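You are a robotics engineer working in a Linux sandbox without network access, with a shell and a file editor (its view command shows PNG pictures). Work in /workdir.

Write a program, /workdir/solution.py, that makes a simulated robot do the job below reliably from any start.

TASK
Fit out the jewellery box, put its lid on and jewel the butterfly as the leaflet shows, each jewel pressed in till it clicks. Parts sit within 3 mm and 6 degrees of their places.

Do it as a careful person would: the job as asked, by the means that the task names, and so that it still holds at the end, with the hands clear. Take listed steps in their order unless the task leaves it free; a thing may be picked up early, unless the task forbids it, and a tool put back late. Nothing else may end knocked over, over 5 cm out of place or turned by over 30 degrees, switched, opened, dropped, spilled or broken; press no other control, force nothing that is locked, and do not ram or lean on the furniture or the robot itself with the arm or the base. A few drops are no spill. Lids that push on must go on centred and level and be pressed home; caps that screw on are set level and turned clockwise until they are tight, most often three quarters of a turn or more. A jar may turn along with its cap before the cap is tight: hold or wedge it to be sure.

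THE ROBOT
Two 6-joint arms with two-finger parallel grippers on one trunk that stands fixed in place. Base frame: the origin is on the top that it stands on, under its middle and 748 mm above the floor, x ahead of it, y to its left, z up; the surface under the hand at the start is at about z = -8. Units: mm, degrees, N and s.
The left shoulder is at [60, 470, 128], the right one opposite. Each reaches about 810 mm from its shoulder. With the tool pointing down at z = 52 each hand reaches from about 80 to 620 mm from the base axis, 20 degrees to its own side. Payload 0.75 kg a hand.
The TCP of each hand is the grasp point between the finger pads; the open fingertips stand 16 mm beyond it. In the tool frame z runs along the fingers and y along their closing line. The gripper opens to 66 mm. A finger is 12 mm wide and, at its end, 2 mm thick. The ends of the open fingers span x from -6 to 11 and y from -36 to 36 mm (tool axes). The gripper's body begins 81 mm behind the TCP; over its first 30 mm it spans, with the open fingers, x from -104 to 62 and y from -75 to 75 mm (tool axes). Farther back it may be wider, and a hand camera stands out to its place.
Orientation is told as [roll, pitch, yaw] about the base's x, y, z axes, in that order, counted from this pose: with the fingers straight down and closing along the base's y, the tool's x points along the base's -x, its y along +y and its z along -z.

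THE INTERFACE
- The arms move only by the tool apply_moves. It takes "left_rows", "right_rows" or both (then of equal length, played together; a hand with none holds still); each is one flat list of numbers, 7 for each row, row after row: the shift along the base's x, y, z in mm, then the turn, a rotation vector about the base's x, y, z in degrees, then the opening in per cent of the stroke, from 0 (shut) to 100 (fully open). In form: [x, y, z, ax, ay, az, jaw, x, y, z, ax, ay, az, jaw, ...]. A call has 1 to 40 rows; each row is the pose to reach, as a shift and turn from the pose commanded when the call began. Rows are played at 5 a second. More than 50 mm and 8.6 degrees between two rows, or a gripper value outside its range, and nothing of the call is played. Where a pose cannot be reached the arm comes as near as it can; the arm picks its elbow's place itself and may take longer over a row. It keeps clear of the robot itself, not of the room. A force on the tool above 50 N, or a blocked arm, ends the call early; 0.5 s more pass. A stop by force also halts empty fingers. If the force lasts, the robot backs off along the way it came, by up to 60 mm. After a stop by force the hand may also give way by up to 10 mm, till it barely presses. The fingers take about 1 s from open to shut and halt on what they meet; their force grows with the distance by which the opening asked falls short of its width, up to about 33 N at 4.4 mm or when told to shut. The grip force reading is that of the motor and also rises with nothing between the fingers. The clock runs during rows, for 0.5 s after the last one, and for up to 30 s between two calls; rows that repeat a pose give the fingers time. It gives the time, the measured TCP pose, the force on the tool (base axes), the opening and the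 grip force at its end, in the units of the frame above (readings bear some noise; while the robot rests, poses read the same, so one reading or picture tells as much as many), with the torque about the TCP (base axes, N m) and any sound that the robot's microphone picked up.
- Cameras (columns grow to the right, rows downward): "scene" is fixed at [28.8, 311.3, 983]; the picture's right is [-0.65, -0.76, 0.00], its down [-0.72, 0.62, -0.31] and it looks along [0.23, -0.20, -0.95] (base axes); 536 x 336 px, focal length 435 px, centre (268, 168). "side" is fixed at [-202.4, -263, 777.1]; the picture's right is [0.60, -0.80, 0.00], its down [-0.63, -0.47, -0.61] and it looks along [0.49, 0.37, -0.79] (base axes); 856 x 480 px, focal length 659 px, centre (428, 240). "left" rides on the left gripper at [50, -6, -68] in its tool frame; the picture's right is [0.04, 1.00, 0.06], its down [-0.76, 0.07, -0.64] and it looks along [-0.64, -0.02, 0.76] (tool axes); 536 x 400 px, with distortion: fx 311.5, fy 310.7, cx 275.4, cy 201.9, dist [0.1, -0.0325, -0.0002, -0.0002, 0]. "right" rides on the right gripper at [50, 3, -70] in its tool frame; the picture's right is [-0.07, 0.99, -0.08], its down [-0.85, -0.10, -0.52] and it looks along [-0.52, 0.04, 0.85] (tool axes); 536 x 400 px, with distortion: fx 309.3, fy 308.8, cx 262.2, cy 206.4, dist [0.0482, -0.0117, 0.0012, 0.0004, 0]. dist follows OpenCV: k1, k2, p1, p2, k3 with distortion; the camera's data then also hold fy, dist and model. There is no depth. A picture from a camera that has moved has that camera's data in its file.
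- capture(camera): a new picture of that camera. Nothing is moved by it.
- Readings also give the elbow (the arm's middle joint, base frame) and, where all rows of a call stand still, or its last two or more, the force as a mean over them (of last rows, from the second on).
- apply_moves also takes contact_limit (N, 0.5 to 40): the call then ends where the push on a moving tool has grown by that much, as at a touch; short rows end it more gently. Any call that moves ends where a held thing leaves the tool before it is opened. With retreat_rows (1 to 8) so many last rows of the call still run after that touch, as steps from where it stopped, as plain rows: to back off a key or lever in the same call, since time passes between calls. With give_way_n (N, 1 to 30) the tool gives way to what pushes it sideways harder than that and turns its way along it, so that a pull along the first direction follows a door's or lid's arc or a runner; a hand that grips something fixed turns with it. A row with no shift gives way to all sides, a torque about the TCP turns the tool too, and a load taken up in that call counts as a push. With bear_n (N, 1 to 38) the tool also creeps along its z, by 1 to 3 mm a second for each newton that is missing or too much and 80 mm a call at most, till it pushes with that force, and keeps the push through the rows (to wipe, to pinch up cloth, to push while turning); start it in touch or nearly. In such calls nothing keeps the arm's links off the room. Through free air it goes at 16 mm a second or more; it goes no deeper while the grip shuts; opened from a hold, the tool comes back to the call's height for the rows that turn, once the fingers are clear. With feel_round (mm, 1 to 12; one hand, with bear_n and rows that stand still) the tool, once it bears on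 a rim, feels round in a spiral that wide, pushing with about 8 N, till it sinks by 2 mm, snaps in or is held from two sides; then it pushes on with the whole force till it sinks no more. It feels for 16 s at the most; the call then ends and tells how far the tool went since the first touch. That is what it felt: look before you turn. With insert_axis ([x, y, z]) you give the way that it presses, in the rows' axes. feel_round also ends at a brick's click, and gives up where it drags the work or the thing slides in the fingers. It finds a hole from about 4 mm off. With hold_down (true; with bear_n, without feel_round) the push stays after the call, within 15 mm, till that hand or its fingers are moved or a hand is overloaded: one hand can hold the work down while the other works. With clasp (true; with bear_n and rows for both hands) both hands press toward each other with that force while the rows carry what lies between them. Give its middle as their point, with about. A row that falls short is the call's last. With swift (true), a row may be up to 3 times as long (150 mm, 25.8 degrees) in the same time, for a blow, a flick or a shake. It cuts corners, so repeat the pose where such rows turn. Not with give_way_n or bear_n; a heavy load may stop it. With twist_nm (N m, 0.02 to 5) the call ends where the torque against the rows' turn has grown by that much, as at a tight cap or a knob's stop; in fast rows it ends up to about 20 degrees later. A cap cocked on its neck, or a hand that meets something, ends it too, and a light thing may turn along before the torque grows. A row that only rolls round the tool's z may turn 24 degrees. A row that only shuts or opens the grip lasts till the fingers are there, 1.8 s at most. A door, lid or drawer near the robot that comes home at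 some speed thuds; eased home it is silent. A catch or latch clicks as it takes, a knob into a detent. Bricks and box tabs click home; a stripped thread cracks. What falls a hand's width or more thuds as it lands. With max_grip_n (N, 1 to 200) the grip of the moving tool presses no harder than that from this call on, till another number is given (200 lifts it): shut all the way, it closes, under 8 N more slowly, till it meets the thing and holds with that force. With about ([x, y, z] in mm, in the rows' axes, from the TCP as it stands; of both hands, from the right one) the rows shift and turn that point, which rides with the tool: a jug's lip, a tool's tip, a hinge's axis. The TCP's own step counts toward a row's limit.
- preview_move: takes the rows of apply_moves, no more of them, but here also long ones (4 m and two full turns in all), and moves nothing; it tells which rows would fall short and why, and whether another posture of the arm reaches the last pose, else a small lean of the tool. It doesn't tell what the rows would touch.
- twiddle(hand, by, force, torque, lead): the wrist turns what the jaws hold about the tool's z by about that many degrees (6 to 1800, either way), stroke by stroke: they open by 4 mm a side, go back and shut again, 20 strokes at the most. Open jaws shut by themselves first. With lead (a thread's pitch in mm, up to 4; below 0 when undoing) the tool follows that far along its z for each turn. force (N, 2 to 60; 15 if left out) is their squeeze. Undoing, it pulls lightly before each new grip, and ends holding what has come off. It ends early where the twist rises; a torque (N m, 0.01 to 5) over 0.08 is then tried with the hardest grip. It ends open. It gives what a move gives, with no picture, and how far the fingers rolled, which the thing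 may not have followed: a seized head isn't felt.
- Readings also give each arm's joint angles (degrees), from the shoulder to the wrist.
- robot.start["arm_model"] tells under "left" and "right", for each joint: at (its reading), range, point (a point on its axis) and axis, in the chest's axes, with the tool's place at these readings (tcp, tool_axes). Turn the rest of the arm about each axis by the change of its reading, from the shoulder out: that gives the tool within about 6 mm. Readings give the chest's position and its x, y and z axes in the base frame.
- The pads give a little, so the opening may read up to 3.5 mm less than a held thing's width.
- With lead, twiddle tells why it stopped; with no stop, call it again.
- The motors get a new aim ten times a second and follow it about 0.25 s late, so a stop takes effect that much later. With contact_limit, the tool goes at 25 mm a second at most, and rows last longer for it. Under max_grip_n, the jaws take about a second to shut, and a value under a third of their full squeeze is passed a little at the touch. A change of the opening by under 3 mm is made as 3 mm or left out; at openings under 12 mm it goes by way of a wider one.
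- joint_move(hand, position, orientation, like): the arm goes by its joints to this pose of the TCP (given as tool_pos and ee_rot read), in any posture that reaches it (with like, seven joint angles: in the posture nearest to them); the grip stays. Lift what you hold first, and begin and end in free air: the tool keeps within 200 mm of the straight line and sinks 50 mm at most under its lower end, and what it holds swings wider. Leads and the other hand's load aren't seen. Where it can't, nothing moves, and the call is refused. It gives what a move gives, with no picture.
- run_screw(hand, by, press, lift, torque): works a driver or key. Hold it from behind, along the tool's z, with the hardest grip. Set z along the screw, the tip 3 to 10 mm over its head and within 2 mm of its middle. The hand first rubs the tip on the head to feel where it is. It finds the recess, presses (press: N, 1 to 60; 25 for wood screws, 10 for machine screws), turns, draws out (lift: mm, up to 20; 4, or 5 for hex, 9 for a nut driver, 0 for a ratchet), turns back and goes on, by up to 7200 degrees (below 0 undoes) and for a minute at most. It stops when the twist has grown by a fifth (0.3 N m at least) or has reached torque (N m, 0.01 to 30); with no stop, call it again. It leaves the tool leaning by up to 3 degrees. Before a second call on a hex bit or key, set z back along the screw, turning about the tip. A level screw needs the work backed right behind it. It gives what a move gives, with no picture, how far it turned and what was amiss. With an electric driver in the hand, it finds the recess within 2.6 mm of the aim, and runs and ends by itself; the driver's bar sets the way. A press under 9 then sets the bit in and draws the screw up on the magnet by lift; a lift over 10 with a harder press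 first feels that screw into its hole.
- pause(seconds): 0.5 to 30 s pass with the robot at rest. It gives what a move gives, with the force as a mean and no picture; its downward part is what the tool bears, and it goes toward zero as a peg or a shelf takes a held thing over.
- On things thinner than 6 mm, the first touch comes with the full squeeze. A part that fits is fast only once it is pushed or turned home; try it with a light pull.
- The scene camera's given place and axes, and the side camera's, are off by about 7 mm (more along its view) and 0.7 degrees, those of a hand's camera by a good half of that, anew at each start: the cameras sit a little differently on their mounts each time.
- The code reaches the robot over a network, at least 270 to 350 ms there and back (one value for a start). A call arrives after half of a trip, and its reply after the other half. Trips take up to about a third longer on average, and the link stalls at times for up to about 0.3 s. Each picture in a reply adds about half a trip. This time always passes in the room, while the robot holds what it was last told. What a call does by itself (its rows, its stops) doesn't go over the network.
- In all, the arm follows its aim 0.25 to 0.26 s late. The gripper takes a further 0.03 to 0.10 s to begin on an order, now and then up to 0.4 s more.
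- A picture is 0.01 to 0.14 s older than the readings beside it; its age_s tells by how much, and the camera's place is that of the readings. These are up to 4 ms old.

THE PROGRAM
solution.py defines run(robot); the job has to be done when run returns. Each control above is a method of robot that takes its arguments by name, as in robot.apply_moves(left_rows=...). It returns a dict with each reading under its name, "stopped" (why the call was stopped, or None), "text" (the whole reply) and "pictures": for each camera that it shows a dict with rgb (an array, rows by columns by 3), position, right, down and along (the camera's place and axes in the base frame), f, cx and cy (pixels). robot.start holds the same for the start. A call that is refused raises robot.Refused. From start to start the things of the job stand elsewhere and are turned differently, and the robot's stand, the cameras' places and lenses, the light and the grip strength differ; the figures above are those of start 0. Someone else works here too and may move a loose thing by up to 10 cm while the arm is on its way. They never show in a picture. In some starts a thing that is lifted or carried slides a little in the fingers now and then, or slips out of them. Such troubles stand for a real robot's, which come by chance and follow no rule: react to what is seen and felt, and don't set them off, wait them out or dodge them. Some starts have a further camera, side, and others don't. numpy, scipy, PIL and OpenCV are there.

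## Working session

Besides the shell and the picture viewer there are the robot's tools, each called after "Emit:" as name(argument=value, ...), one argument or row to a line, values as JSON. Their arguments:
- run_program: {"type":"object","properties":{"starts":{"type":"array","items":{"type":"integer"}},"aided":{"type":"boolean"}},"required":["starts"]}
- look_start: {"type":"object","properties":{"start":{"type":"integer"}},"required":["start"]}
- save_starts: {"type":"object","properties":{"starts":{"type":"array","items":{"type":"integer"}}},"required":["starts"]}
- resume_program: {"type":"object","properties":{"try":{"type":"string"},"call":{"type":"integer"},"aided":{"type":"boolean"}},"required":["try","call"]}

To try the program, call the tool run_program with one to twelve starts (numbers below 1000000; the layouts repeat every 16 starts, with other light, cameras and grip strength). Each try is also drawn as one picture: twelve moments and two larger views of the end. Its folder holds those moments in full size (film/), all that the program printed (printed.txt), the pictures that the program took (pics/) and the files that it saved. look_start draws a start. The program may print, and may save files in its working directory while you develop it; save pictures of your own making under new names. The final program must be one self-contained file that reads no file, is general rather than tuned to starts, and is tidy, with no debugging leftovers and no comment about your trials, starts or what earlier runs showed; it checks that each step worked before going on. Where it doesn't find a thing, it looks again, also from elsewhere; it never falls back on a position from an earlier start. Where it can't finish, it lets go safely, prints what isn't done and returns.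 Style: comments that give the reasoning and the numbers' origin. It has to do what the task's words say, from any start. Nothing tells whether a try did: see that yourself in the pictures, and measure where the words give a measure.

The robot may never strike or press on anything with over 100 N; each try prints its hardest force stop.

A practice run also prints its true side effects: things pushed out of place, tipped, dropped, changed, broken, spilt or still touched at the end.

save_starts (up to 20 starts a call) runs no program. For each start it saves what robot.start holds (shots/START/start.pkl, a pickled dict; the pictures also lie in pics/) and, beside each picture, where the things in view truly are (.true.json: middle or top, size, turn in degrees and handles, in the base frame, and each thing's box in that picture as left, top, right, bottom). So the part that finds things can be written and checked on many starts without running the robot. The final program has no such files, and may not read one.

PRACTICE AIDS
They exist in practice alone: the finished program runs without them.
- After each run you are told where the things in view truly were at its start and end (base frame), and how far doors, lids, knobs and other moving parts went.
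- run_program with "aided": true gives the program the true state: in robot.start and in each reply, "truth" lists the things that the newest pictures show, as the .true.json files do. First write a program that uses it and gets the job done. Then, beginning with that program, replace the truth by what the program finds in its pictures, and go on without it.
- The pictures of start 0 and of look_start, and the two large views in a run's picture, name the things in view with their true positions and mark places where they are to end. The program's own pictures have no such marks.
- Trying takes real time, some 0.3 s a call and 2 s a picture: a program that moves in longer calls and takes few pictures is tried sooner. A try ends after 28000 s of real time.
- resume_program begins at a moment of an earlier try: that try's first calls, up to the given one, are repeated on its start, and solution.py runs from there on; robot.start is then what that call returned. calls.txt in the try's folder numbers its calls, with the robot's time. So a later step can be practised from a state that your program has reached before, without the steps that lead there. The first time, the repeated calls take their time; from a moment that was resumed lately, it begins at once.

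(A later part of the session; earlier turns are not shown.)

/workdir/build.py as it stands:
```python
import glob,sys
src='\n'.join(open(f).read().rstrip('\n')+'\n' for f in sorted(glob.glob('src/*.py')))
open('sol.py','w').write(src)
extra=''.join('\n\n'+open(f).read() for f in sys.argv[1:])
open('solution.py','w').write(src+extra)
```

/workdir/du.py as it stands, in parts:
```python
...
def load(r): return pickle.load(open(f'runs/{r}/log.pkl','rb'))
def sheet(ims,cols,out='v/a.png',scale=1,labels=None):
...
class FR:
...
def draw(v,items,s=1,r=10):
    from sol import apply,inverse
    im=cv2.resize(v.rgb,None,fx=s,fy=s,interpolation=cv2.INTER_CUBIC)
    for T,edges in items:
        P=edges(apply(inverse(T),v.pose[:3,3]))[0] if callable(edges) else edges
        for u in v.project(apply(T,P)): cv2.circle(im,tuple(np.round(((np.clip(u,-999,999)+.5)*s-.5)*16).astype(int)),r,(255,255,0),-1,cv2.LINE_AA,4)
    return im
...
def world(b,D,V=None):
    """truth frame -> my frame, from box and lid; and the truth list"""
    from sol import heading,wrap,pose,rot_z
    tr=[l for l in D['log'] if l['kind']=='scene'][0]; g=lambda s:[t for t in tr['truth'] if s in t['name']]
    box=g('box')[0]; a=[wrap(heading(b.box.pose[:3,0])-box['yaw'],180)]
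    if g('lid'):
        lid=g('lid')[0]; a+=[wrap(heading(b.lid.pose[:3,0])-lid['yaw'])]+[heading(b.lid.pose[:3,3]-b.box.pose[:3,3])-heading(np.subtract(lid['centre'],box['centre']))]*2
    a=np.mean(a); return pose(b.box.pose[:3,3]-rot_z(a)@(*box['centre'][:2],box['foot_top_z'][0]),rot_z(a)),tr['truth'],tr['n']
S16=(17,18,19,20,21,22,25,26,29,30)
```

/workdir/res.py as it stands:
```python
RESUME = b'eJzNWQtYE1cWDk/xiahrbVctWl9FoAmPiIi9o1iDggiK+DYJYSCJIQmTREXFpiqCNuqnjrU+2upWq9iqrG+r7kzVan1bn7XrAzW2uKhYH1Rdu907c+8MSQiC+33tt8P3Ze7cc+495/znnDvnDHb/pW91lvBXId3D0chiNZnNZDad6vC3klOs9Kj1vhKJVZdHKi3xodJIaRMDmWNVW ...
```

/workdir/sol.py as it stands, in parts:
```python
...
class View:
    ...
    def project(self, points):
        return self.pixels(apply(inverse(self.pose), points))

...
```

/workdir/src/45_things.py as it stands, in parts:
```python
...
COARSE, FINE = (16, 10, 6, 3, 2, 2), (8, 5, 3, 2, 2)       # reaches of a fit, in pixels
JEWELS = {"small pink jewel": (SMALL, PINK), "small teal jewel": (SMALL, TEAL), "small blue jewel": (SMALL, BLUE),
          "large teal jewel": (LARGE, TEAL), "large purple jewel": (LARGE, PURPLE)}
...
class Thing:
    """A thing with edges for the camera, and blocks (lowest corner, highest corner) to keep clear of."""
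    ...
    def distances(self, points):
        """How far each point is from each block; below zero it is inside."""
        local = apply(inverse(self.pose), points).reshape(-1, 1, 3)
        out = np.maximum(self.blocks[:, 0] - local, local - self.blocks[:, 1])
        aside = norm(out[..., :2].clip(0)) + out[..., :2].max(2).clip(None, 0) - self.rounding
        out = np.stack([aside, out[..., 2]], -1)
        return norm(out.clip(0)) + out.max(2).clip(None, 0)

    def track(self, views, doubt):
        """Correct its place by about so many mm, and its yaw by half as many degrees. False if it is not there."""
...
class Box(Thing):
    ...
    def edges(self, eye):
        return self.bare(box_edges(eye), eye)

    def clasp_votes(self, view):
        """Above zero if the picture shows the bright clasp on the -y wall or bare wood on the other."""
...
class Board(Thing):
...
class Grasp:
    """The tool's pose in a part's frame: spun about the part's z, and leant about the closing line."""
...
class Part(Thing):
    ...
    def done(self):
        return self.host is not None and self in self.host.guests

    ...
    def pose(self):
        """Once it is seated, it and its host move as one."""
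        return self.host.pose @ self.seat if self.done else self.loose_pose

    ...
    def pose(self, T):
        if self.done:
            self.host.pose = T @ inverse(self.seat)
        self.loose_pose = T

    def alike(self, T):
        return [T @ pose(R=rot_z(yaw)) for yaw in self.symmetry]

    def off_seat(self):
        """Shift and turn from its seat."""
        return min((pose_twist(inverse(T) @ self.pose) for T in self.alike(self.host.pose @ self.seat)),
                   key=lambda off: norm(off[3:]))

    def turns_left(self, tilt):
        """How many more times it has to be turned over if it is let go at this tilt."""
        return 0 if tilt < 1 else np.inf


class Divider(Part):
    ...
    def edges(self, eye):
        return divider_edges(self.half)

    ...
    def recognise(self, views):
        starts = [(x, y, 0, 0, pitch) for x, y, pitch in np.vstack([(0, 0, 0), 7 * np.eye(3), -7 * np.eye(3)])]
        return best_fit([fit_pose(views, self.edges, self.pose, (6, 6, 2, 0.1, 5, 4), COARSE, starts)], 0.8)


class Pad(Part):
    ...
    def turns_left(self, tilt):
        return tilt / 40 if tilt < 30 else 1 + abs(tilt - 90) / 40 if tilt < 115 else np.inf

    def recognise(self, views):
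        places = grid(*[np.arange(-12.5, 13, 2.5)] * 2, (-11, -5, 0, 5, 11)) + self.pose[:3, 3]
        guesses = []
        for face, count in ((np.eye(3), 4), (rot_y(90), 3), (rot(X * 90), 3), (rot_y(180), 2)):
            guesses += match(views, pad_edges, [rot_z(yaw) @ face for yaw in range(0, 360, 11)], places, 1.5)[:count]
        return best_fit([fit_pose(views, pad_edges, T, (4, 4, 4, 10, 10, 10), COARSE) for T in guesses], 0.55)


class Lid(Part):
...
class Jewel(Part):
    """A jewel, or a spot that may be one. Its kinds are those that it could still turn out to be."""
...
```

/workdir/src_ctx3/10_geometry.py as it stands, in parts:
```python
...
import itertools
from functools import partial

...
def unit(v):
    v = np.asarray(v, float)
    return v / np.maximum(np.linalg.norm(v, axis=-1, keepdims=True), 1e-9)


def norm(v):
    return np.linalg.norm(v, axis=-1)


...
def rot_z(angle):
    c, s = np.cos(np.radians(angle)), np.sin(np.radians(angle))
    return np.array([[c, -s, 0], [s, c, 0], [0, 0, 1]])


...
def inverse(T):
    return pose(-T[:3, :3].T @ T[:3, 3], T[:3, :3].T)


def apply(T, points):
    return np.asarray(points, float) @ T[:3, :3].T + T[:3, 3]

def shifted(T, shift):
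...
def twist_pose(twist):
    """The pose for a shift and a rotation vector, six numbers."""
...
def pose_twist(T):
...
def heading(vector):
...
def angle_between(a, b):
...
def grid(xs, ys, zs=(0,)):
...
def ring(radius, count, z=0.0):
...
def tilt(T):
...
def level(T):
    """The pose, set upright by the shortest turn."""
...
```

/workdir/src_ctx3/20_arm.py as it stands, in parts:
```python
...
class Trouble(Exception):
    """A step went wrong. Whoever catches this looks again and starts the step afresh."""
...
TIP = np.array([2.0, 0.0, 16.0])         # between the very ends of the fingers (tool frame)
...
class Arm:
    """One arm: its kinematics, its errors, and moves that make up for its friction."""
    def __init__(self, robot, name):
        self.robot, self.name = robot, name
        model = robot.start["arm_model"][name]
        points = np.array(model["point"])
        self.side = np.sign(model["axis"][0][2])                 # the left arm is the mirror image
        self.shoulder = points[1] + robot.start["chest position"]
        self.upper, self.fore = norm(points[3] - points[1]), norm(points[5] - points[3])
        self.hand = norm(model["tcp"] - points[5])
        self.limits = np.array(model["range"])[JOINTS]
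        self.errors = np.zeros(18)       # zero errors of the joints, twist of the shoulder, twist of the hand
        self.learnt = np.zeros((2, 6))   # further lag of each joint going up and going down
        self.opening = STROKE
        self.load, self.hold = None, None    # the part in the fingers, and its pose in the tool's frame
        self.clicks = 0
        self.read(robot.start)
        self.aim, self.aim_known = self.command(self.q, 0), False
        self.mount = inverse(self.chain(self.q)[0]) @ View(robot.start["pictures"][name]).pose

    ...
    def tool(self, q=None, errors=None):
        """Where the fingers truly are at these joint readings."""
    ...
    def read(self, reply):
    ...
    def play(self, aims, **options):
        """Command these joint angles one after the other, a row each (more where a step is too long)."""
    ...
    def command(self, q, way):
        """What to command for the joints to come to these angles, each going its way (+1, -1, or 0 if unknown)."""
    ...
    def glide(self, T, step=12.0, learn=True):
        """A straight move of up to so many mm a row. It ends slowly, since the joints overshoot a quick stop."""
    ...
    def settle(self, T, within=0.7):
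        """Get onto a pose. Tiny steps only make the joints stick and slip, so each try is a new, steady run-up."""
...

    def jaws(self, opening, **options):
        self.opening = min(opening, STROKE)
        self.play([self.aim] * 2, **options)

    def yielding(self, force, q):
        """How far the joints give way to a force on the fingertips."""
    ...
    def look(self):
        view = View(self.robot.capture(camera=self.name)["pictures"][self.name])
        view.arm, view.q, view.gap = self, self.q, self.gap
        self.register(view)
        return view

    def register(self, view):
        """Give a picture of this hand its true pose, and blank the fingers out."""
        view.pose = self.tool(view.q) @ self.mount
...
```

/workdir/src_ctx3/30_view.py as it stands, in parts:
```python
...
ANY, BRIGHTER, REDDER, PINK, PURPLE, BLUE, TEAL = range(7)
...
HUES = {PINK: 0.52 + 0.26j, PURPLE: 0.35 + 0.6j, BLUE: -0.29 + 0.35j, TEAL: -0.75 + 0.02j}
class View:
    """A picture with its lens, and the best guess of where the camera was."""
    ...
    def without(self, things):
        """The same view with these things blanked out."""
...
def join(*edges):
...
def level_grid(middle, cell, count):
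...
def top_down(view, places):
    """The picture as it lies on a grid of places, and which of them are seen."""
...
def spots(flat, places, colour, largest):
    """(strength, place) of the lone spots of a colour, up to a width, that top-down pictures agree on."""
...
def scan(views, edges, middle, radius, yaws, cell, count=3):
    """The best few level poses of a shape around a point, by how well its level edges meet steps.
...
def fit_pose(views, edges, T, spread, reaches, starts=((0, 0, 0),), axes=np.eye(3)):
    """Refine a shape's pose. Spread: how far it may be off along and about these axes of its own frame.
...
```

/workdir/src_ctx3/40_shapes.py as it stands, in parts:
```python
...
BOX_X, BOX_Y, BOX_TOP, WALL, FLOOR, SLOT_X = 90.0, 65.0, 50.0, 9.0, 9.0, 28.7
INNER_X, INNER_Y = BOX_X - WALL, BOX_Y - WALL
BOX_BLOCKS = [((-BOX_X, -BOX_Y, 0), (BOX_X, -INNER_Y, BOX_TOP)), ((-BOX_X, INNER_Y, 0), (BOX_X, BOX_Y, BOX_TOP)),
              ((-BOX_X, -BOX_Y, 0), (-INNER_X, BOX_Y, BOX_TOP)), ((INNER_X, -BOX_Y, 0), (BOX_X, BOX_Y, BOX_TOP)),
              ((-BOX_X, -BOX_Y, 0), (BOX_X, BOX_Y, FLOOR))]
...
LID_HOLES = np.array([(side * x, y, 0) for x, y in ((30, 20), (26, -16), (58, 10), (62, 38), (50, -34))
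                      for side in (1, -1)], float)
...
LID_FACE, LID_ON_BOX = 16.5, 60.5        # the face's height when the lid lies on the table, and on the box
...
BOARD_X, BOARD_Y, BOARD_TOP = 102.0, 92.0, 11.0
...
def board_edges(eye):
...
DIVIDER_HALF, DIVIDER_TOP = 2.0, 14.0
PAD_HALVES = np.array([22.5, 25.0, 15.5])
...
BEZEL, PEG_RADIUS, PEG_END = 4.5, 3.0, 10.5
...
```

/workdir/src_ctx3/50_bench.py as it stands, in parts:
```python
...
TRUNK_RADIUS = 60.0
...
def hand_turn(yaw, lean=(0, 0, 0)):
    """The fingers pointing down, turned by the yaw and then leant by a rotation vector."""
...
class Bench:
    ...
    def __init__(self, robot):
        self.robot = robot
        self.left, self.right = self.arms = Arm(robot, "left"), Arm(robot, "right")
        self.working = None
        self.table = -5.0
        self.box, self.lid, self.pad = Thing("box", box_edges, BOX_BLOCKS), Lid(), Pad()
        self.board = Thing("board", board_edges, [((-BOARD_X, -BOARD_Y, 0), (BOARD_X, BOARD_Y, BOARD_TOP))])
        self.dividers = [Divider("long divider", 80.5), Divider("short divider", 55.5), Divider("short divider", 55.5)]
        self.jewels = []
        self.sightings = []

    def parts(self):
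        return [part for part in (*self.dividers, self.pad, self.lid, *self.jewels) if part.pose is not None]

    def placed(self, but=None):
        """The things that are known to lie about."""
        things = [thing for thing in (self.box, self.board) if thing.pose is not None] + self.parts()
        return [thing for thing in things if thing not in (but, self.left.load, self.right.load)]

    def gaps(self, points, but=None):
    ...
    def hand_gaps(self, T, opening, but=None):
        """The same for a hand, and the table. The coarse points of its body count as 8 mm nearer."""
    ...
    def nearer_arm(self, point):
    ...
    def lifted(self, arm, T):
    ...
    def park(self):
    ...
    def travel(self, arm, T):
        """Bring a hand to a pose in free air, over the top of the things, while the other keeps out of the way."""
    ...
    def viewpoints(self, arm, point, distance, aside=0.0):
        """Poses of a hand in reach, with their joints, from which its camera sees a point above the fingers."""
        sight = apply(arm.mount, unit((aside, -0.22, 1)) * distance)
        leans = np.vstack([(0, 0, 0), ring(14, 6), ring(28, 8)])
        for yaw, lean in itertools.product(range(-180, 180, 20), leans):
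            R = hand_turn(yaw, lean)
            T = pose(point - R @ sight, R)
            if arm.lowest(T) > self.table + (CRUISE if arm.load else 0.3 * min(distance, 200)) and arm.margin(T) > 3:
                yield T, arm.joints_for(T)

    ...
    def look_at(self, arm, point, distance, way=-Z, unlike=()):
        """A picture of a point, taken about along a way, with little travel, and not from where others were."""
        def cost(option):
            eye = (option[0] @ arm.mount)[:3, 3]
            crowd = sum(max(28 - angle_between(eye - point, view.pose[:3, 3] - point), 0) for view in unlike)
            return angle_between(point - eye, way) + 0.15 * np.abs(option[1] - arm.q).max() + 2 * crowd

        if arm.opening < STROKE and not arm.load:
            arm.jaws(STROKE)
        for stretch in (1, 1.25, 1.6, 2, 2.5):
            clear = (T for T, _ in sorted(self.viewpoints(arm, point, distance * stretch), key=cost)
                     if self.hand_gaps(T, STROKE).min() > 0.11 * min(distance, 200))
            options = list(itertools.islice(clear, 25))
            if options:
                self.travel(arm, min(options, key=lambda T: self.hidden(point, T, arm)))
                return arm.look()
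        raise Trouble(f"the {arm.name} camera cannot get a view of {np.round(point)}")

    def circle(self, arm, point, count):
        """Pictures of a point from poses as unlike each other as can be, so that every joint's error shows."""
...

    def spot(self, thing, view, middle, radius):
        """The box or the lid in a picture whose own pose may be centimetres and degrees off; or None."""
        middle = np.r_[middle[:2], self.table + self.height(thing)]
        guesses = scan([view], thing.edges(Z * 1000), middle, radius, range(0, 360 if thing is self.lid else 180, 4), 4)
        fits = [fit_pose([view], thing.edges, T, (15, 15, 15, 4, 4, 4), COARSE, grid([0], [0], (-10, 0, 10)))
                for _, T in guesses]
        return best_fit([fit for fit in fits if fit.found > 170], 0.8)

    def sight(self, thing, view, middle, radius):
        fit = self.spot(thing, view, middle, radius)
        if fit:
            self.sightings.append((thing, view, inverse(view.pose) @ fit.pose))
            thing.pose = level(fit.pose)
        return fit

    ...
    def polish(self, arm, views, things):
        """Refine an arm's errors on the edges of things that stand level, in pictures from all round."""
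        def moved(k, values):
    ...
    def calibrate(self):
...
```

```bash
cd /workdir && python3 - <<'E'
import re
def sub(f,a,b):
    s=open(f).read(); assert s.count(a)==1,(f,a,s.count(a)); open(f,'w').write(s.replace(a,b))
f='src/50_bench.py'
sub(f,'''        self.box, self.lid, self.pad = Thing("box", box_edges, BOX_BLOCKS), Lid(), Pad()
        self.board = Thing("board", board_edges, [((-BOARD_X, -BOARD_Y, 0), (BOARD_X, BOARD_Y, BOARD_TOP))])
''','''        self.box, self.board, self.lid, self.pad = Box(), Board(), Lid(), Pad()
''')
sub(f,'''        return [part for part in (*self.dividers, self.pad, self.lid, *self.jewels) if part.pose is not None]
''','''        return [*self.dividers, self.pad, self.lid, *self.jewels]
''')
sub(f,'''        things = [thing for thing in (self.box, self.board) if thing.pose is not None] + self.parts()
        return [thing for thing in things if thing not in (but, self.left.load, self.right.load)]
''','''        return [thing for thing in (self.box, self.board, *self.parts())
                if not thing.lost and thing not in (but, self.left.load, self.right.load)]
''')
sub(f,'''unit((aside, -0.22, 1))''','''unit((aside, -0.4 if arm.load else -0.22, 1))''')
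sub(f,'''                return arm.look()
        raise''','''                return arm.look().without([arm.load] if arm.load else [])
        raise''')
sub(f,'''    def spot(self, thing, view, middle, radius):
        """The box or the lid in a picture whose own pose may be centimetres and degrees off; or None."""
        middle = np.r_[middle[:2], self.table + self.height(thing)]
        guesses = scan([view], thing.edges(Z * 1000), middle, radius, range(0, 360 if thing is self.lid else 180, 4), 4)
        fits = [fit_pose([view], thing.edges,''','''    def spot(self, thing, views, middle, radius):
        """The box or the lid in pictures whose own pose may be centimetres and degrees off; or None."""
        middle = np.r_[middle[:2], self.table + self.height(thing)]
        guesses = scan(views, thing.edges(Z * 1000), middle, radius, range(0, 360, 4), 4, 4)
        fits = [fit_pose(views, thing.edges,''')
sub(f,'''        fit = self.spot(thing, view, middle, radius)
''','''        fit = self.spot(thing, [view], middle, radius)
''')
sub(f,'''            thing.pose = level(fit.pose)
''','''            thing.pose, thing.lost = level(fit.pose), False
''')
sub(f,'''if fit.found > 170], 0.8)''','''if fit.found > 170 - 8 * len(thing.guests)], 0.8)''')
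f='src/20_arm.py'
sub(f,'''        self.load, self.hold = None, None    # the part in the fingers, and its pose in the tool's frame
''','''        self.load = self.grasp = self.hold = None    # the part in the fingers, and its pose in the tool's frame
''')
sub(f,'''        self.register(view)
        return view
''','''        self.register(view)
        if self.load:
            self.load.pose = self.tool() @ self.hold
        return view
''')
sub(f,'''    def jaws(self''','''    def over(self, T):
        """How high the tool is over a pose."""
        return self.tool()[2, 3] - T[2, 3]

    def lower(self, T, least=-4.0):
        """Go down toward a pose till something bears the tool. A step of 3.5 mm then pushes with about 12 N."""
        height = np.inf
        while least < self.over(T) < height - 0.8:
            height = self.over(T)
            self.glide(shifted(T, Z * max(height - 3.5, least - 1)), 2, learn=False)

    def bear(self, force):
        """Push straight down with about this force (N), by leading each joint by as much as it gives under it."""
        aim = self.command(self.q, 0) + self.yielding(-Z * force, self.q)
        self.play([(self.aim + aim) / 2, aim, aim])

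    def jaws(self''')
E
cat > src/60_stock.py <<'E'

# ---------------------------------------------------------------------------------------------
# Finding the things, and finding them again when they have moved.
# ---------------------------------------------------------------------------------------------

class Stock(Bench):
    """Keeps track of where everything lies."""

    def close_views(self, arm, point, distance):
        first = self.look_at(arm, point, distance)
        return [first, self.look_at(arm, point, distance, unlike=[first])]

    def locate(self, thing, arm):
        """Search for box or lid round its last place, then measure it from close by."""
        middle, views, thing.lost = thing.pose[:3, 3], [], True
        for shift in np.vstack([(0, 0, 0), ring(80, 4), Y * 220, Y * -220]):
            views.append(self.look_at(arm, middle + shift, 320, unlike=views[-1:]))
            fit = self.spot(thing, views[-1:], middle + shift, 170) or self.spot(thing, views, middle, 170)
            if not fit:
                continue
            thing.pose = pose((*fit.pose[:2, 3], self.table + self.height(thing)), rot_z(heading(fit.pose[:3, 0])))
            thing.lost = False
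            if thing.track(self.close_views(arm, apply(thing.pose, thing.hull).mean(0), 230), 4):
                return self.find_clasp(arm) if thing is self.box else None
            thing.lost = True
        raise Trouble(f"the {thing.name} is nowhere to be seen")

    def find_clasp(self, arm):
        """Tell the box's front from its back."""
        votes, views = 0.0, []
        near = np.sign(apply(inverse(self.box.pose), arm.shoulder)[1])
        for side in (near, -near, near, -near):
            wall = apply(self.box.pose, (0, side * BOX_Y, 35))
            views.append(self.look_at(arm, wall, 230, self.box.pose[:3, :3] @ (0, -side, -1), views))
            votes += self.box.clasp_votes(views[-1])
            if abs(votes) > 0.25:
                self.box.pose = self.box.pose @ pose(R=rot_z(180 * (votes < 0)))
                return
        self.box.lost = True
        raise Trouble("the clasp cannot be made out")

    def survey(self, wide):
        """Pictures of the parts' side of the bench, which is to the right of the box; or of all of it."""
        rows = np.arange(-500, 700, 110) if wide else self.box.pose[1, 3] + np.arange(-420, 0, 110)
        views = []
        for k, y in enumerate(rows[::-1]):
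            for x in (200, 340)[::(-1) ** k]:
                point = np.array([x, y, self.table + 15])
                views.append(self.look_at(self.nearer_arm(point), point, 260))
        return views

    def find_board(self, views, middle, radius):
        hits = scan(views, board_edges(Z), middle, radius, range(0, 360, 3), 3)
        fit = best_fit([fit_pose(views, board_edges, T, (4, 4, 1, 0.1, 0.1, 3), FINE) for _, T in hits], 0.45)
        if fit:
            self.board.pose, self.board.lost = fit.pose, False

    def find_dividers(self, views, middle, radius):
        for divider in self.dividers:
            if not divider.done:
                hits = [hit for floor in (BOARD_TOP, 0) for hit in
                        scan(views, divider.edges(Z), middle + Z * (floor + DIVIDER_TOP), radius, range(0, 180, 2), 2)]
                fit = best_fit([fit_pose(views, divider.edges, T, (4, 3, 2, 0.1, 0.5, 2), FINE)
                                for score, T in hits if score > 0.2], 0.8)
                divider.lost = not fit
                if fit:
                    divider.pose = fit.pose
                    views = [view.without([divider]) for view in views]

    def leads(self, views, middle, radius, colours, width):
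        """(strength, place, colour) of what may be a part of this width on the table or on the box, the best first."""
        found = []
        known = [thing for thing in self.placed() if thing is not self.board]
        for floor, reach, hidden in ((middle, radius, known),
                                     (self.box.pose[:3, 3] + Z * (52 if self.lid.done else 20), 130, self.lid.guests)):
            cell = 1.35 + width / 48
            places = level_grid(floor + Z * (8 + width / 4), cell, int(2 * reach / cell))
            flat = [top_down(view.without(hidden), places) for view in views]
            # Many things are grey, so a grey spot counts for less.
            found += [(strength * (0.7 if colour == ANY else 1), place, colour)
                      for colour in colours for strength, place in spots(flat, places, colour, width)
                      if (floor is middle) != (np.abs(apply(inverse(self.box.pose), place)[:2]) < (BOX_X, BOX_Y)).all()]
        return sorted((lead for lead in found if lead[0] > 0.13), key=lambda lead: -lead[0])

    def find_pad(self, views, middle, radius):
        self.pad.lost = True
        for _, place, _ in self.leads(views, middle, radius, [PURPLE], 80)[:3]:
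            self.pad.pose = pose(place)
            if self.inspect(self.pad, self.nearer_arm(place)):
                return

    def find_jewels(self, views, middle, radius, trust_colours):
        self.jewels = [jewel for jewel in self.jewels if jewel.done]
        leads = self.leads(views, middle, radius, [ANY, *HUES], 32)
        for strength, place, _ in leads:
            if len(self.jewels) < 14 and all(norm(jewel.pose[:3, 3] - place) > 15 for jewel in self.jewels):
                colours = [lead[2] for lead in leads if norm(lead[1] - place) < 15 and lead[0] > 0.7 * strength]
                self.jewels.append(Jewel([kind for kind, (_, colour) in JEWELS.items()
                                          if colour in colours or ANY in colours or not trust_colours], pose(place)))

    def take_stock(self, wide=False):
        """Find the board and all loose parts but the lid. The first time, the arms are also calibrated there."""
        views, first_time = self.survey(wide), self.board.lost
        middle = np.array([290, 100 if wide else self.box.pose[1, 3] - 250, self.table])
        area = middle, 620 if wide else 280
        self.find_board(views, *area)
        self.find_dividers([view.without([self.box]) for view in views], *area)
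        if first_time and not self.board.lost:
            for arm, count in ((self.right, 6), (self.left, 4)):
                views += self.circle(arm, self.board.pose[:3, 3], count)
                self.polish(arm, views, [thing for thing in (self.board, *self.dividers) if not thing.lost])
        if not self.pad.done:
            self.jewels = []
            self.find_pad(views, *area)
        self.find_jewels(views, *area, trust_colours=not wide)

    def inspect(self, part, arm):
        """Look closely at a part, and at its host if it is over that. False if the part is not there."""
        part.lost = True
        views = self.close_views(arm, part.pose[:3, 3], part.look_from)
        fit = part.recognise(views)
        if not fit:
            return False
        part.pose, part.lost = fit.pose, False
        if part.host and part is not self.lid and norm(part.off_seat()[:3]) < 30:
            part.host.lost = not part.host.track([view.without([part]) for view in views], 3)
        elif part in self.jewels and tilt(part.pose) < 5:
            # Two pictures leave its height in doubt, but it can only stand on table or board, or in a hole of that.
            rests = self.table + np.array([PEG_END, BOARD_TOP + BEZEL, BOARD_TOP + PEG_END]) - part.pose[2, 3]
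            rise = min(rests, key=abs)
            if abs(rise) < 4:
                part.pose = shifted(part.pose, Z * 0.7 * rise)
        return True

    def fetch(self, kind, host, seat):
        """A loose part of this kind, freshly seen; the one that was on its way to this seat comes first."""
        fitter = self.nearer_arm((host.pose @ seat)[:3, 3])
        for search in range(3):
            if search and kind in self.lid.kinds:
                self.locate(self.lid, self.nearer_arm(self.lid.pose[:3, 3]))
            elif search:
                self.take_stock(wide=search > 1)
            for part in sorted(self.parts(), key=lambda part: (part.seat is not seat, len(part.kinds) > 2)):
                if kind in part.kinds and not part.done and not part.lost:
                    part.host, part.seat, place = host, seat, part.pose[:3, 3]
                    arm = fitter if norm((fitter.shoulder - place)[:2]) < 600 else self.nearer_arm(place)
                    if self.inspect(part, arm) and kind in part.kinds:
                        return part
        raise Trouble(f"the {kind} is nowhere to be seen")
E
cat > src/70_plan.py <<'E'

# ---------------------------------------------------------------------------------------------
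# Choosing hand and grip. Costs are in points; setting a part down to take it anew costs REGRASP.
# ---------------------------------------------------------------------------------------------

REGRASP = 30.0
Station = namedtuple("Station", "cost pose opening")       # a part's pose, and how far the fingers open there


class Planner(Stock):
    """Finds the cheapest way for a part to its seat: at once, or by way of the table."""

    def strain(self, arm, T):
        """The cost of an awkward posture."""
        lean, slant = angle_between(T[:3, 2], -Z), abs(90 - angle_between(T[:3, 1], Z))
        margin = arm.margin(shifted(T, Z * 20)) if lean < 46 and slant < 30 else -1
        return 0.25 * lean + 0.4 * slant + 1.5 * max(12 - margin, 0) if margin > 0 else np.inf

    def best_station(self, arm, part, grasp, options, limit=np.inf):
        """Of some (cost, pose) for a part, that where the hand has the easiest posture and the most room."""
        best = Station(np.inf, None, None)
        for cost, T in sorted(((cost + self.strain(arm, T @ grasp.pose), T) for cost, T in options if cost < limit),
                              key=lambda option: option[0]):
            for slack, fine in ((5, 0), (2.5, 4)):
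                if cost + fine < min(best.cost, limit):
                    gaps = self.hand_gaps(T @ grasp.pose, grasp.width + 2 * slack, part)
                    total = cost + fine + 0.6 * ((6 - gaps).clip(0) ** 2).sum()
                    if total < best.cost and gaps.min() > -2:
                        best = Station(total, T, grasp.width + 2 * slack)
        return best

    def at_seat(self, arm, part, grasp):
        seats = part.alike(shifted(part.host.pose @ part.seat, Z * part.drop))
        return self.best_station(arm, part, grasp, [(0, T) for T in seats if abs(grasp.lean) <= part.most_lean])

    def at_table(self, arm, part, grasp, spot, limit=np.inf):
        """The best way to set a part down at a spot, as nearly upright as the grip allows."""
        options = []
        for lean in range(-45, 46, 5):
            R = hand_turn(0, Y * lean) @ grasp.pose[:3, :3].T
            cost = REGRASP * (1 + part.turns_left(angle_between(R[:, 2], Z)))
            place = (*spot, self.table - (part.hull @ R[2]).min())
            options += [(cost, pose(place, rot_z(yaw) @ R)) for yaw in range(0, 360, 20)]
        return self.best_station(arm, part, grasp, options, limit)

    def free_spot(self, arm, part):
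        """A clear place on the table that both this hand and the one nearer to the seat can reach."""
        seat = (part.host.pose @ part.seat)[:3, 3]
        places = grid(range(130, 400, 10), range(-400, 660, 10), [self.table + 8])
        room = np.min([norm(places) - TRUNK_RADIUS] + [thing.distances(places).min(1) for thing in self.placed(part)], 0)
        cost = 0.03 * (norm(part.hull[:, :2]).max() + 50 - room).clip(0) ** 2 + 0.03 * norm(places - part.pose[:3, 3])
        for user in (arm, self.nearer_arm(seat)):
            # With the fingers straight down an arm reaches from 170 to 585 mm.
            cost += 0.01 * (np.abs(norm((places - user.shoulder)[:, :2]) - 380) - 140).clip(0) ** 2
        return places[cost.argmin(), :2]

    def plan(self, part):
        """The hand, the grip and the station for picking a part up."""
        grasps = part.grasps()
        seatings = {(arm, grasp): self.at_seat(arm, part, grasp).cost for arm in self.arms for grasp in grasps}
        easiest = min(seatings.values())
        if easiest == np.inf:
            raise Trouble(f"no hand reaches the seat of the {part.name}")
        best, choice = np.inf, None
        for arm in self.arms:
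            spot = self.free_spot(arm, part)
            for grasp in sorted(grasps, key=lambda grasp: abs(grasp.lean)):
                start = self.best_station(arm, part, grasp, [(grasp.cost, T) for T in part.alike(part.pose)], best)
                if start.cost < best:
                    onward = seatings[arm, grasp] - easiest
                    onward = min(onward, self.at_table(arm, part, grasp, spot, min(onward, best - start.cost)).cost)
                    if start.cost + onward < best:
                        best, choice = start.cost + onward, (arm, grasp, start, onward == seatings[arm, grasp] - easiest)
        if not choice:
            raise Trouble(f"no hand can get at the {part.name}")
        return choice
E
cat > src/80_fit.py <<'E'

# ---------------------------------------------------------------------------------------------
# The job.
# ---------------------------------------------------------------------------------------------

# Where a part does not go in, it is tried again as before, and then a little to each side (mm).
NUDGES = np.vstack([np.zeros((2, 3)), ring(1.2, 4)[[0, 2, 1, 3]], ring(2.2, 6)])


class Fitter(Planner):
    """Picks the parts up, carries them and seats them."""

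    def pick(self, arm, part, grasp, opening):
        def goal(back=0.0):
            return shifted(part.pose @ grasp.pose, up * back)

        # The way down lies in the plane of the fingers, so that neither brushes the part.
        across = (part.pose @ grasp.pose)[:3, 1]
        up = unit(Z - across * across[2])
        self.travel(arm, self.lifted(arm, goal(40)))
        arm.jaws(opening)
        for back, doubt in ((40, 3), (22, 1)):
            arm.glide(goal(back), 20)
            if not part.track([arm.look()], doubt):
                raise Trouble(f"the {part.name} is no longer where it was")
        arm.settle(goal(18), 1.0)
        for back in (9, 0):
            arm.glide(goal(back), 4, learn=False)
            if arm.over(goal(back)) > 2.5:
                raise Trouble(f"the fingers met something on their way to the {part.name}")
        # The jaws centre and align the part; along their faces it stays as it is.
        off = pose_twist(inverse(arm.tool()) @ goal()) * (1, 0, 1, 0, 1, 0)
        arm.jaws(0)
        if not 0.45 * grasp.width < arm.gap < grasp.width + 2:
            arm.jaws(opening)
            raise Trouble(f"the fingers missed the {part.name}")
        arm.load, arm.grasp, arm.hold = part, grasp, twist_pose(off) @ inverse(grasp.pose)
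        part.pressed = False
        arm.glide(shifted(arm.tool(), Z * 35), 6)
        self.check_hold(arm, arm.look())

    def check_hold(self, arm, view):
        """See how the load sits in the fingers; it may have slid."""
        part = arm.load
        if arm.gap < 0.3 * arm.grasp.width:
            raise Trouble(f"the {part.name} has slipped out")
        fit = best_fit([fit_pose([view], part.edges, part.pose, part.in_hand, COARSE, axes=arm.hold[:3, :3].T)], 0.5)
        if fit:
            part.pose, arm.hold = fit.pose, inverse(arm.tool()) @ fit.pose

    def let_go(self, arm, opening):
        arm.bear(0)
        arm.load.pose = arm.tool() @ arm.hold
        arm.load = None
        arm.jaws(opening)
        arm.glide(self.lifted(arm, arm.tool()), 12)

    def set_down(self, arm):
        part = arm.load
        station = self.at_table(arm, part, arm.grasp, self.free_spot(arm, part))
        if station.pose is None:
            raise Trouble(f"there is no room to set the {part.name} down")
        self.travel(arm, shifted(station.pose @ inverse(arm.hold), Z * 25))
        self.check_hold(arm, arm.look())
        T = station.pose @ inverse(arm.hold)
        arm.glide(shifted(T, Z * 6), 6)
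        arm.lower(T)
        self.let_go(arm, station.opening)

    def press(self, arm, part):
        """Push harder step by step, up to the part's force or a step beyond its click."""
        for force in np.arange(8, part.press + 1, 4):
            clicked = arm.clicks
            arm.bear(force)
            if clicked or arm.push > 42:         # the robot would stop at a reading of 50 N
                break
        part.pressed = arm.clicks > 0 or part not in self.jewels

    def seat(self, arm):
        def goal(height=0.0):
            return shifted(host.pose @ seat @ inverse(arm.hold), Z * height)

        def aim(height, doubt):
            self.travel(arm, goal(height))
            view = arm.look()
            self.check_hold(arm, view)
            # The lid fills the picture, so it goes by the last sight of the box and by touch.
            if part is not self.lid and not host.track([view.without([part])], doubt) and doubt > 1:
                host.lost = True
                raise Trouble(f"the {host.name} is no longer where it was")

        part, host = arm.load, arm.load.host
        station = self.at_seat(arm, part, arm.grasp)
        if station.pose is None:
            raise Trouble(f"the seat of the {part.name} is out of reach")
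        seat = inverse(host.pose) @ shifted(station.pose, -Z * part.drop)
        aim(part.entry + 45, 3)
        for nudge in NUDGES:
            aim(part.entry + 6, 1)
            T = shifted(goal(), rot_z(heading(goal()[:3, 0])) @ nudge)
            arm.glide(shifted(T, Z * part.entry), 3)
            arm.settle(shifted(T, Z * part.entry))
            arm.clicks = 0
            arm.lower(T, part.drop or -4)
            if arm.over(T) < part.guided:
                self.press(arm, part)
                return self.let_go(arm, station.opening)
        host.lost = True
        raise Trouble(f"the {part.name} does not go in")

    def push_home(self, part):
        """Press on the crown of a jewel that has not clicked, with the tips of the shut fingers."""
        arm, crown = self.nearer_arm(part.pose[:3, 3]), Grasp(Z * part.hull[:, 2].max(), 0, 0, -5)
        station = self.best_station(arm, part, crown, [(0, T) for T in part.alike(part.host.pose @ part.seat)])
        if station.pose is None:
            raise Trouble(f"the {part.name} is out of reach")
        T = station.pose @ crown.pose
        self.travel(arm, shifted(T, Z * 30))
        arm.jaws(0)
        arm.glide(shifted(T, Z * 7))
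        arm.clicks = 0
        arm.lower(T)
        self.press(arm, part)
        arm.bear(0)
        arm.glide(self.lifted(arm, arm.tool()))

    def carry(self, part):
        """Take a part to its seat, or else to a place on the table from which that can be done."""
        arm, grasp, start, direct = self.plan(part)
        part.pose = start.pose
        self.pick(arm, part, grasp, start.opening)
        if not direct:
            return self.set_down(arm)
        try:
            self.seat(arm)
        except Trouble as trouble:
            if part is self.lid or not part.host.lost:
                raise
            print(f"{trouble}; looking again")
            self.locate(part.host, arm)
            self.seat(arm)

    def recover(self):
        """After a mishap: get the hand empty and clear."""
        arm = self.working
        if arm.load and arm.gap < 0.3 * arm.grasp.width:
            arm.load.pose = arm.tool() @ arm.hold
            arm.load.lost, arm.load = True, None
        self.travel(arm, self.lifted(arm, arm.tool()))
        if arm.load:
            self.set_down(arm)

    def fit(self, kind, host, seat):
        """Bring a part of this kind to its seat. True once it is seen there, pressed home."""
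        troubles = 0
        for _ in range(14):
            try:
                if troubles:
                    self.recover()
                if host.lost:
                    self.locate(host, self.nearer_arm(host.pose[:3, 3]))
                part = self.fetch(kind, host, seat)
                if host.lost:
                    continue
                if (np.abs(part.off_seat()) > part.leeway).any():
                    self.carry(part)
                elif part in self.jewels and not part.pressed:
                    self.push_home(part)
                else:
                    host.guests.append(part)
                    return True
            except (Trouble, self.robot.Refused) as trouble:
                print(f"{trouble}; looking again")
                troubles += 1
                if troubles > 5:
                    break
        return False

    def steps(self):
        """(kind, host, seat) in the leaflet's order. The pad goes in the middle cell on the clasp's side."""
        standing = FLOOR + DIVIDER_TOP
        steps = [("long divider", self.box, pose(Z * standing))]
        steps += [("short divider", self.box, pose((x, 0, standing), rot_z(90))) for x in (SLOT_X, -SLOT_X)]
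        steps += [("ring pad", self.box, pose((0, -(INNER_Y + DIVIDER_HALF) / 2, FLOOR + PAD_HALVES[2]))),
                  ("lid", self.box, pose(Z * LID_ON_BOX))]
        return steps + [(kind, self.lid, pose(hole + Z * BEZEL))
                        for kind, pair in zip(JEWELS, LID_HOLES.reshape(-1, 2, 3)) for hole in pair]
E
cat > dev_log.py <<'E'
import pickle, time, traceback, zlib, base64, io, sys
np.set_printoptions(precision=1, suppress=True, linewidth=200)
LOG, MARKS, NOTES = [], {}, []
class Spy:
    def __init__(s, robot):
        s.r = robot; s.start = robot.start; s.Refused = robot.Refused; s.truth = robot.start.get('truth'); s.n = 0; s.t = 0
    def __getattr__(s, k):
        f = getattr(s.r, k)
        def g(**a):
            r = f(**a); s.n += 1; s.t = r.get('time_s', s.t)
            if k == 'capture': s.pic = r['pictures'][a['camera']]; s.truth = r.get('truth')
            else:
                LOG.append(dict(kind=k, n=s.n, args=a, tag=tags(), r={x: y for x, y in r.items() if x not in ('pictures', 'truth')}))
                for x in r['text'].split('\n'):
                    if 'heard' in x: note(x)
                if r['stopped']: note('STOPPED', r['stopped'], tags())
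            return r
        return g
def tags():
    f = sys._getframe(2); tag = []
    while f and len(tag) < 7:
        if f.f_code.co_name not in ('wrapped', 'play', 'follow'): tag.append(f.f_code.co_name)
        f = f.f_back
    return tag
def note(*a):
    NOTES.append('%d %.0fs ' % (SPY.n, SPY.t) + ' '.join('%.2f' % x if isinstance(x, float) else str(x) for x in a))
_look = Arm.look
def look(self):
    v = _look(self)
    p = dict(self.robot.pic); p['rgb'] = cv2.imencode('.png', np.asarray(p['rgb']))[1]
    v.n = self.robot.n
    LOG.append(dict(kind='look', n=self.robot.n, h=self.name, pic=p, truth=self.robot.truth, q=v.q, gap=v.gap, pose=v.pose, tag=tags(), state=freeze(BENCH)))
    return v
Arm.look = look
class Freezer(pickle.Pickler):
    def persistent_id(s, o):
        if isinstance(o, Spy): return 'SPY'
        if isinstance(o, View): return 'NOTHING'
        if isinstance(o, type) and globals().get(o.__name__) is o and o.__module__ == Arm.__module__: return o.__name__
class Thawer(pickle.Unpickler):
    def persistent_load(s, k): return globals().get(k)
def freeze(b):
    f = io.BytesIO(); s, b.sightings = b.sightings, []; Freezer(f).dump(b); b.sightings = s; return f.getvalue()
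def mark(b, label=''):
    MARKS[b.robot.n] = freeze(b); note('MARK', label)
def dump(b):
    mark(b, 'end'); pickle.dump(dict(log=LOG, marks=MARKS), open('log.pkl', 'wb')); open('notes.txt', 'w').write('\n'.join(NOTES) + '\n')
def begin(robot):
    global SPY, BENCH
    SPY = Spy(robot)
    if 'RESUME' in globals():
        SPY.n = RESUME[0]; BENCH = Thawer(io.BytesIO(zlib.decompress(base64.b64decode(RESUME[1])))).load()
    else: BENCH = Fitter(SPY)
    return BENCH
def tru(part):
    T = [t for t in SPY.truth or [] if t['name'].endswith(part.name)]
    if not T or part.pose is None: return ''
    t = min(T, key=lambda t: norm(t['centre'] - part.pose[:3, 3]))
    return 'TRUE %s %s y%d t%d' % (t['name'][:9], np.array(t['centre'], int), t['yaw'], t['tilt'])
def where(p): return 'None' if p.pose is None else '%s y%.0f t%.0f' % (p.pose[:3, 3], heading(p.pose[:3, 0]), tilt(p.pose))
def watch(cls, name, after, before=lambda *a, **k: None):
    f = getattr(cls, name)
    def wrapped(*a, **k):
        m = before(*a, **k); r = f(*a, **k); note(name, *after(r, m, *a, **k)); return r
    setattr(cls, name, wrapped)
_best_fit = best_fit
def best_fit(fits, least):
    global LAST
    f = _best_fit(fits, least); g = f or max(fits, key=lambda f: f.share, default=None)
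    LAST = g and '%.2f/%d %s' % (g.share, g.found, g.values[:6]); return f
_trouble = Trouble.__init__
def trouble_init(s, *a): note('TROUBLE', *a); _trouble(s, *a)
Trouble.__init__ = trouble_init
watch(Thing, 'track', lambda r, m, t, v, d: (t.name, d, r or 'FAILED', LAST))
watch(Box, 'clasp_votes', lambda r, m, *a: (float(r),))
watch(Arm, 'lower', lambda r, m, a, T, *_: ('from', m, 'to', (apply(a.tool(), TIP) - apply(T, TIP)) @ rot_z(heading(T[:3, 0])), 'push', a.push), lambda a, T, *_: (apply(a.tool(), TIP) - apply(T, TIP)) @ rot_z(heading(T[:3, 0])))
watch(Stock, 'inspect', lambda r, m, b, p, a: (a.name, r or 'FAILED', [k[:9] for k in p.kinds], where(p), tru(p), 'off %s' % p.off_seat() if p.host and norm(p.off_seat()[:3]) < 30 else ''))
watch(Stock, 'locate', lambda r, m, b, t, a: (t.name, where(t), tru(t)))
watch(Stock, 'take_stock', lambda r, m, b, *a, **k: ('; '.join('%s %s' % (t.name, 'LOST' if t.lost else where(t)) for t in (b.board, *b.dividers) if not getattr(t, 'done', 0)), ' '.join('%s%d' % (j.pose[:2, 3].astype(int), len(j.kinds)) for j in b.jewels if not j.done)))
watch(Planner, 'plan', lambda r, m, b, p: (r[0].name, 'lean', r[1].lean, 'at', apply(r[1].pose, TIP), 'cost', r[2].cost, 'open', r[2].opening, 'direct' if r[3] else 'VIA TABLE', '%.1fs' % (time.process_time() - m)), lambda *a: time.process_time())
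watch(Fitter, 'check_hold', lambda r, m, b, a, v: ('gap', a.gap, LAST, 'slid', (a.hold - inverse(a.grasp.pose))[:3, 3], pose_twist(a.hold @ a.grasp.pose)[3:], tru(a.load)))
watch(Fitter, 'press', lambda r, m, b, a, p: ('push', a.push, 'off', apply(inverse(p.host.pose @ p.seat), (a.tool() @ a.hold)[:3, 3]), 'clicks', a.clicks))
E
cat > dev_run.py <<'E'
def run(robot):
    b = begin(robot); t0 = time.time()
    try:
        if b.box.pose is None:
            b.calibrate(); b.find_clasp(b.nearer_arm(b.box.pose[:3, 3])); note('table', b.table, b.left.errors, b.right.errors, where(b.box), tru(b.box)); mark(b, 'calibrated')
        if b.board.lost: b.take_stock(); mark(b, 'stock')
        for k, (kind, host, seat) in enumerate(b.steps()[:globals().get('UPTO', 99)]):
            if k < len(b.box.guests) + len(b.lid.guests): continue
            note('=====', k, kind)
            if kind == 'lid': b.box.lost = True
            if not b.fit(kind, host, seat): print('FAILED', kind); break
            if kind == 'lid': b.take_stock()
            mark(b, kind)
        b.park()
    except Exception: traceback.print_exc(file=sys.stdout)
    print('done', len(b.box.guests) + len(b.lid.guests), 'calls', SPY.n, 'cpu %.0f' % time.process_time())
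    dump(b)
E
cat > mkres.py <<'E'
# mkres.py run call -> res.py holding the state at that mark or look
import sys,pickle,zlib,base64
D=pickle.load(open(f'runs/{sys.argv[1]}/log.pkl','rb')); n=int(sys.argv[2])
st=D['marks'].get(n) or [l for l in D['log'] if l['n']==n][0]['state']
open('res.py','w').write('RESUME = %d, %r\n'%(n,base64.b64encode(zlib.compress(st))))
E
cat >> du.py <<'E'
import io
def thaw(st):
    import sol
    class U(pickle.Unpickler):
        def persistent_load(s,k): return getattr(sol,k,None)
    return U(io.BytesIO(st)).load()
class Run:
    """new-style logs: R=Run(name); R.view(n), R.bench(n), R.looks"""
    def __init__(s,r):
        s.D=load(r); s.looks={l['n']:l for l in s.D['log'] if l['kind']=='look'}; s.calls={l['n']:l for l in s.D['log']}
    def bench(s,n): return thaw(s.looks[n]['state'] if n in s.looks else s.D['marks'][n])
    def view(s,n,b=None):
        import sol
        l=s.looks[n]; b=b or s.bench(n); p=dict(l['pic']); p['rgb']=cv2.imdecode(p['rgb'],1); v=sol.View(p); v.arm=getattr(b,l['h']); v.q=l['q']; v.gap=l['gap']; v.arm.register(v); v.n=n; v.tag=l['tag']; v.truth=l['truth']; return v
    def between(s,a,b): return [n for n in s.looks if a<=n<=b]
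    def show(s,ns,cols=3,scale=1,over=True):
        ims=[]
        for n in ns:
            b=s.bench(n); v=s.view(n); ims.append(draw(v,[(t.pose,t.edges) for t in (b.box,*b.parts()) if over and t.pose is not None and not(b.lid.done and t in (b.box,b.pad,*b.dividers))],r=6))
        sheet(ims,min(cols,len(ims)),scale=scale,labels=['%d %s'%(n,' '.join(s.looks[n]['tag'][:4])) for n in ns])
E
echo "UPTO = 7" > upto.py; python3 build.py dev_log.py upto.py dev_run.py && python3 -c "import solution" && rm -f box0.pkl cal0.pkl lid0.pkl && df -h /workdir | tail -1
```

```text
Traceback (most recent call last):
  File "<string>", line 1, in <module>
    import solution
  File "/workdir/solution.py", line 1470, in <module>
    Station = namedtuple("Station", "cost pose opening")       # a part's pose, and how far the fingers open there
              ^^^^^^^^^^
NameError: name 'namedtuple' is not defined
```

```bash
cd /workdir && sed -i 's/^from functools import partial/from collections import namedtuple\nfrom functools import partial/' src/10_geometry.py && python3 build.py dev_log.py upto.py dev_run.py && python3 -c "import solution" && wc src/* && rm -f box0.pkl cal0.pkl lid0.pkl && df -h /workdir | tail -1; python3 -m pyflakes sol.py 2>&1 | head
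cat > /tmp/a.py <<'E'
import sys,time; sys.path.insert(0,'/workdir')
from du import *; from sol import *; import sol
for s in (17,22):
    D=load('016_start%d'%s)
    b=Fitter(FR(pickle.load(open(f'shots/{s%16}/start.pkl','rb')))); st=D['state']; b.table=st['table']
    for a in b.arms: vars(a).update(st['arms'][a.name])
    for t,p in zip((b.box,b.lid),st['poses']): t.pose=p; t.lost=False
    W,tr,n0=world(b,D); V=[]
    for l in D['log']:
        if l['kind']=='look' and l['n']>n0:
            p=dict(l['pic']); p['rgb']=cv2.imdecode(p['rgb'],1); v=View(p); v.arm=getattr(b,l['h']); v.q=l['q']; v.gap=l['gap']; v.arm.register(v); V.append(v)
    b.survey=lambda wide:V[:6]; b.circle=lambda *a:[]; b.polish=lambda *a:0
    b.close_views=lambda arm,p,d:sorted(V[6:],key=lambda v:norm(v.project(p)-(268,135)))[:2]
    t0=time.time(); b.take_stock(); print('stock',time.time()-t0)
    for t in b.placed(): print(t.name,t.pose[:3,3],getattr(t,'kinds',''))
    for kind,host,seat in b.steps()[:5]:
        p=[p for p in b.parts() if kind in p.kinds and not p.done][0]; p.host,p.seat=host,seat; t0=time.time()
        arm,g,S,d=b.plan(p); print(kind,arm.name,g.lean,apply(g.pose,TIP),S.cost,S.opening,d,b.at_seat(arm,p,g).cost,b.free_spot(arm,p),time.time()-t0); host.guests.append(p)
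    for kind,host,seat in b.steps()[5:9]:
        p=[p for p in b.parts() if kind in p.kinds and not p.done][0]; p.host,p.seat=host,seat; t0=time.time()
        arm,g,S,d=b.plan(p); print(kind,arm.name,g.lean,apply(g.pose,TIP),S.cost,S.opening,d,b.at_seat(arm,p,g).cost,b.free_spot(arm,p),time.time()-t0); host.guests.append(p)
E
OMP_NUM_THREADS=1 python3 /tmp/a.py
```

```text
  102   285  2474 src/10_geometry.py
  242  1725 13767 src/20_arm.py
  325  2181 16703 src/30_view.py
  138  1072  7815 src/40_shapes.py
  273  1665 12139 src/45_things.py
  228  1461 11954 src/50_bench.py
  149   990  8543 src/60_stock.py
   76   582  4499 src/70_plan.py
  187   893  8242 src/80_fit.py
 1720 10854 86136 total
/dev/vda        252G  2.3G   79G   3% /
python3.13: No module named pyflakesTraceback (most recent call last):
  File "/tmp/a.py", line 11, in <module>
    p=dict(l['pic']); p['rgb']=cv2.imdecode(p['rgb'],1); v=View(p); v.arm=getattr(b,l['h']); v.q=l['q']; v.gap=l['gap']; v.arm.register(v); V.append(v)
                                                                                                                         ~~~~~~~~~~~~~~^^^
  File "/workdir/sol.py", line 322, in register
    view.pose = self.tool(view.q) @ self.mount
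                ~~~~~~~~~^^^^^^^^
  File "/workdir/sol.py", line 175, in tool
    return shifted(twist_pose(errors[6:12]) @ T @ twist_pose(errors[12:]), self.shoulder)
                                                  ~~~~~~~~~~^^^^^^^^^^^^^
  File "/workdir/sol.py", line 71, in twist_pose
    return pose(twist[:3], rot(twist[3:]))
                           ~~~^^^^^^^^^^^
  File "/workdir/sol.py", line 44, in rot
    return cv2.Rodrigues(np.radians(np.asarray(vector, float)))[0]
           ~~~~~~~~~~~~~^^^^^^^^^^^^^^^^^^^^^^^^^^^^^^^^^^^^^^^
cv2.error: OpenCV(4.12.0) /io/opencv/modules/calib3d/src/calibration_base.cpp:131: error: (-2:Unspecified error) in function 'void cv::Rodrigues(cv::InputArray, cv::OutputArray, cv::OutputArray)'
> Input matrix must be 1x3 or 3x1 for a rotation vector, or 3x3 for a rotation matrix:
>     '((srcSz == Size(3, 1) || srcSz == Size(1, 3)) && srccn == 1) || (srcSz == Size(1, 1) && srccn == 3) || (srcSz == Size(3, 3) && srccn == 1)'
> where
>     'srcSz' is [1 x 0]
```

```bash
cd /workdir && cat recal.py; python3 -c "
from du import *
for s in S16: print(s,len(load('016_start%d'%s)['state']['arms']['left']['errors']),end='; ')"; grep -c '' src/*; sed -n 1,12p src/10_geometry.py
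```

```text
from du import *; from sol import *; import sys
for s in S16[int(sys.argv[1])::2]:
    run='016_start%d'%s; b,V,D=replay(run)
    for n,k,seen in D['sight']:
        v=V[k]; t=getattr(b,n); f=fit_pose([v],t.edges,v.pose@seen,(15,15,15,4,4,4),(4,3,2,2)); b.sightings.append((t,v,inverse(v.pose)@f.pose))
    b.adjust(); tz=[t for l in D['log'] if l['kind']=='scene' for t in l['truth'] if 'box' in t['name']][0]['foot_top_z'][0]
    e=np.array([pose_twist(inverse(t.pose)@v.pose@seen)[:3] for t,v,seen in b.sightings])
    print(s,'table',(b.table-tz-b.left.errors[8]).round(1),(b.table-tz-b.right.errors[8]).round(1),1.5*np.median(abs(e-np.median(e,0)),0),b.left.errors[[1,2,9,10,11]],b.right.errors[[1,2,9,10,11]],sum(v.arm is b.right for _,v,_ in b.sightings))
    for a in b.arms: D['state']['arms'][a.name]['errors']=a.errors
    D['state']['table']=b.table; D['state']['poses']=[t.pose for t in b.things]; pickle.dump(D,open(f'runs/{run}/log.pkl','wb'))
17 15; 18 15; 19 15; 20 18; 21 15; 22 15; 25 15; 26 15; 29 15; 30 15; src/10_geometry.py:102
src/20_arm.py:242
src/30_view.py:325
src/40_shapes.py:138
src/45_things.py:273
src/50_bench.py:228
src/60_stock.py:149
src/70_plan.py:76
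src/80_fit.py:187
import copy
import itertools
from collections import namedtuple
from functools import partial

import cv2
import numpy as np
from scipy.interpolate import CubicSpline
from scipy.linalg import block_diag
from scipy.optimize import least_squares
from scipy.spatial.transform import Rotation
```

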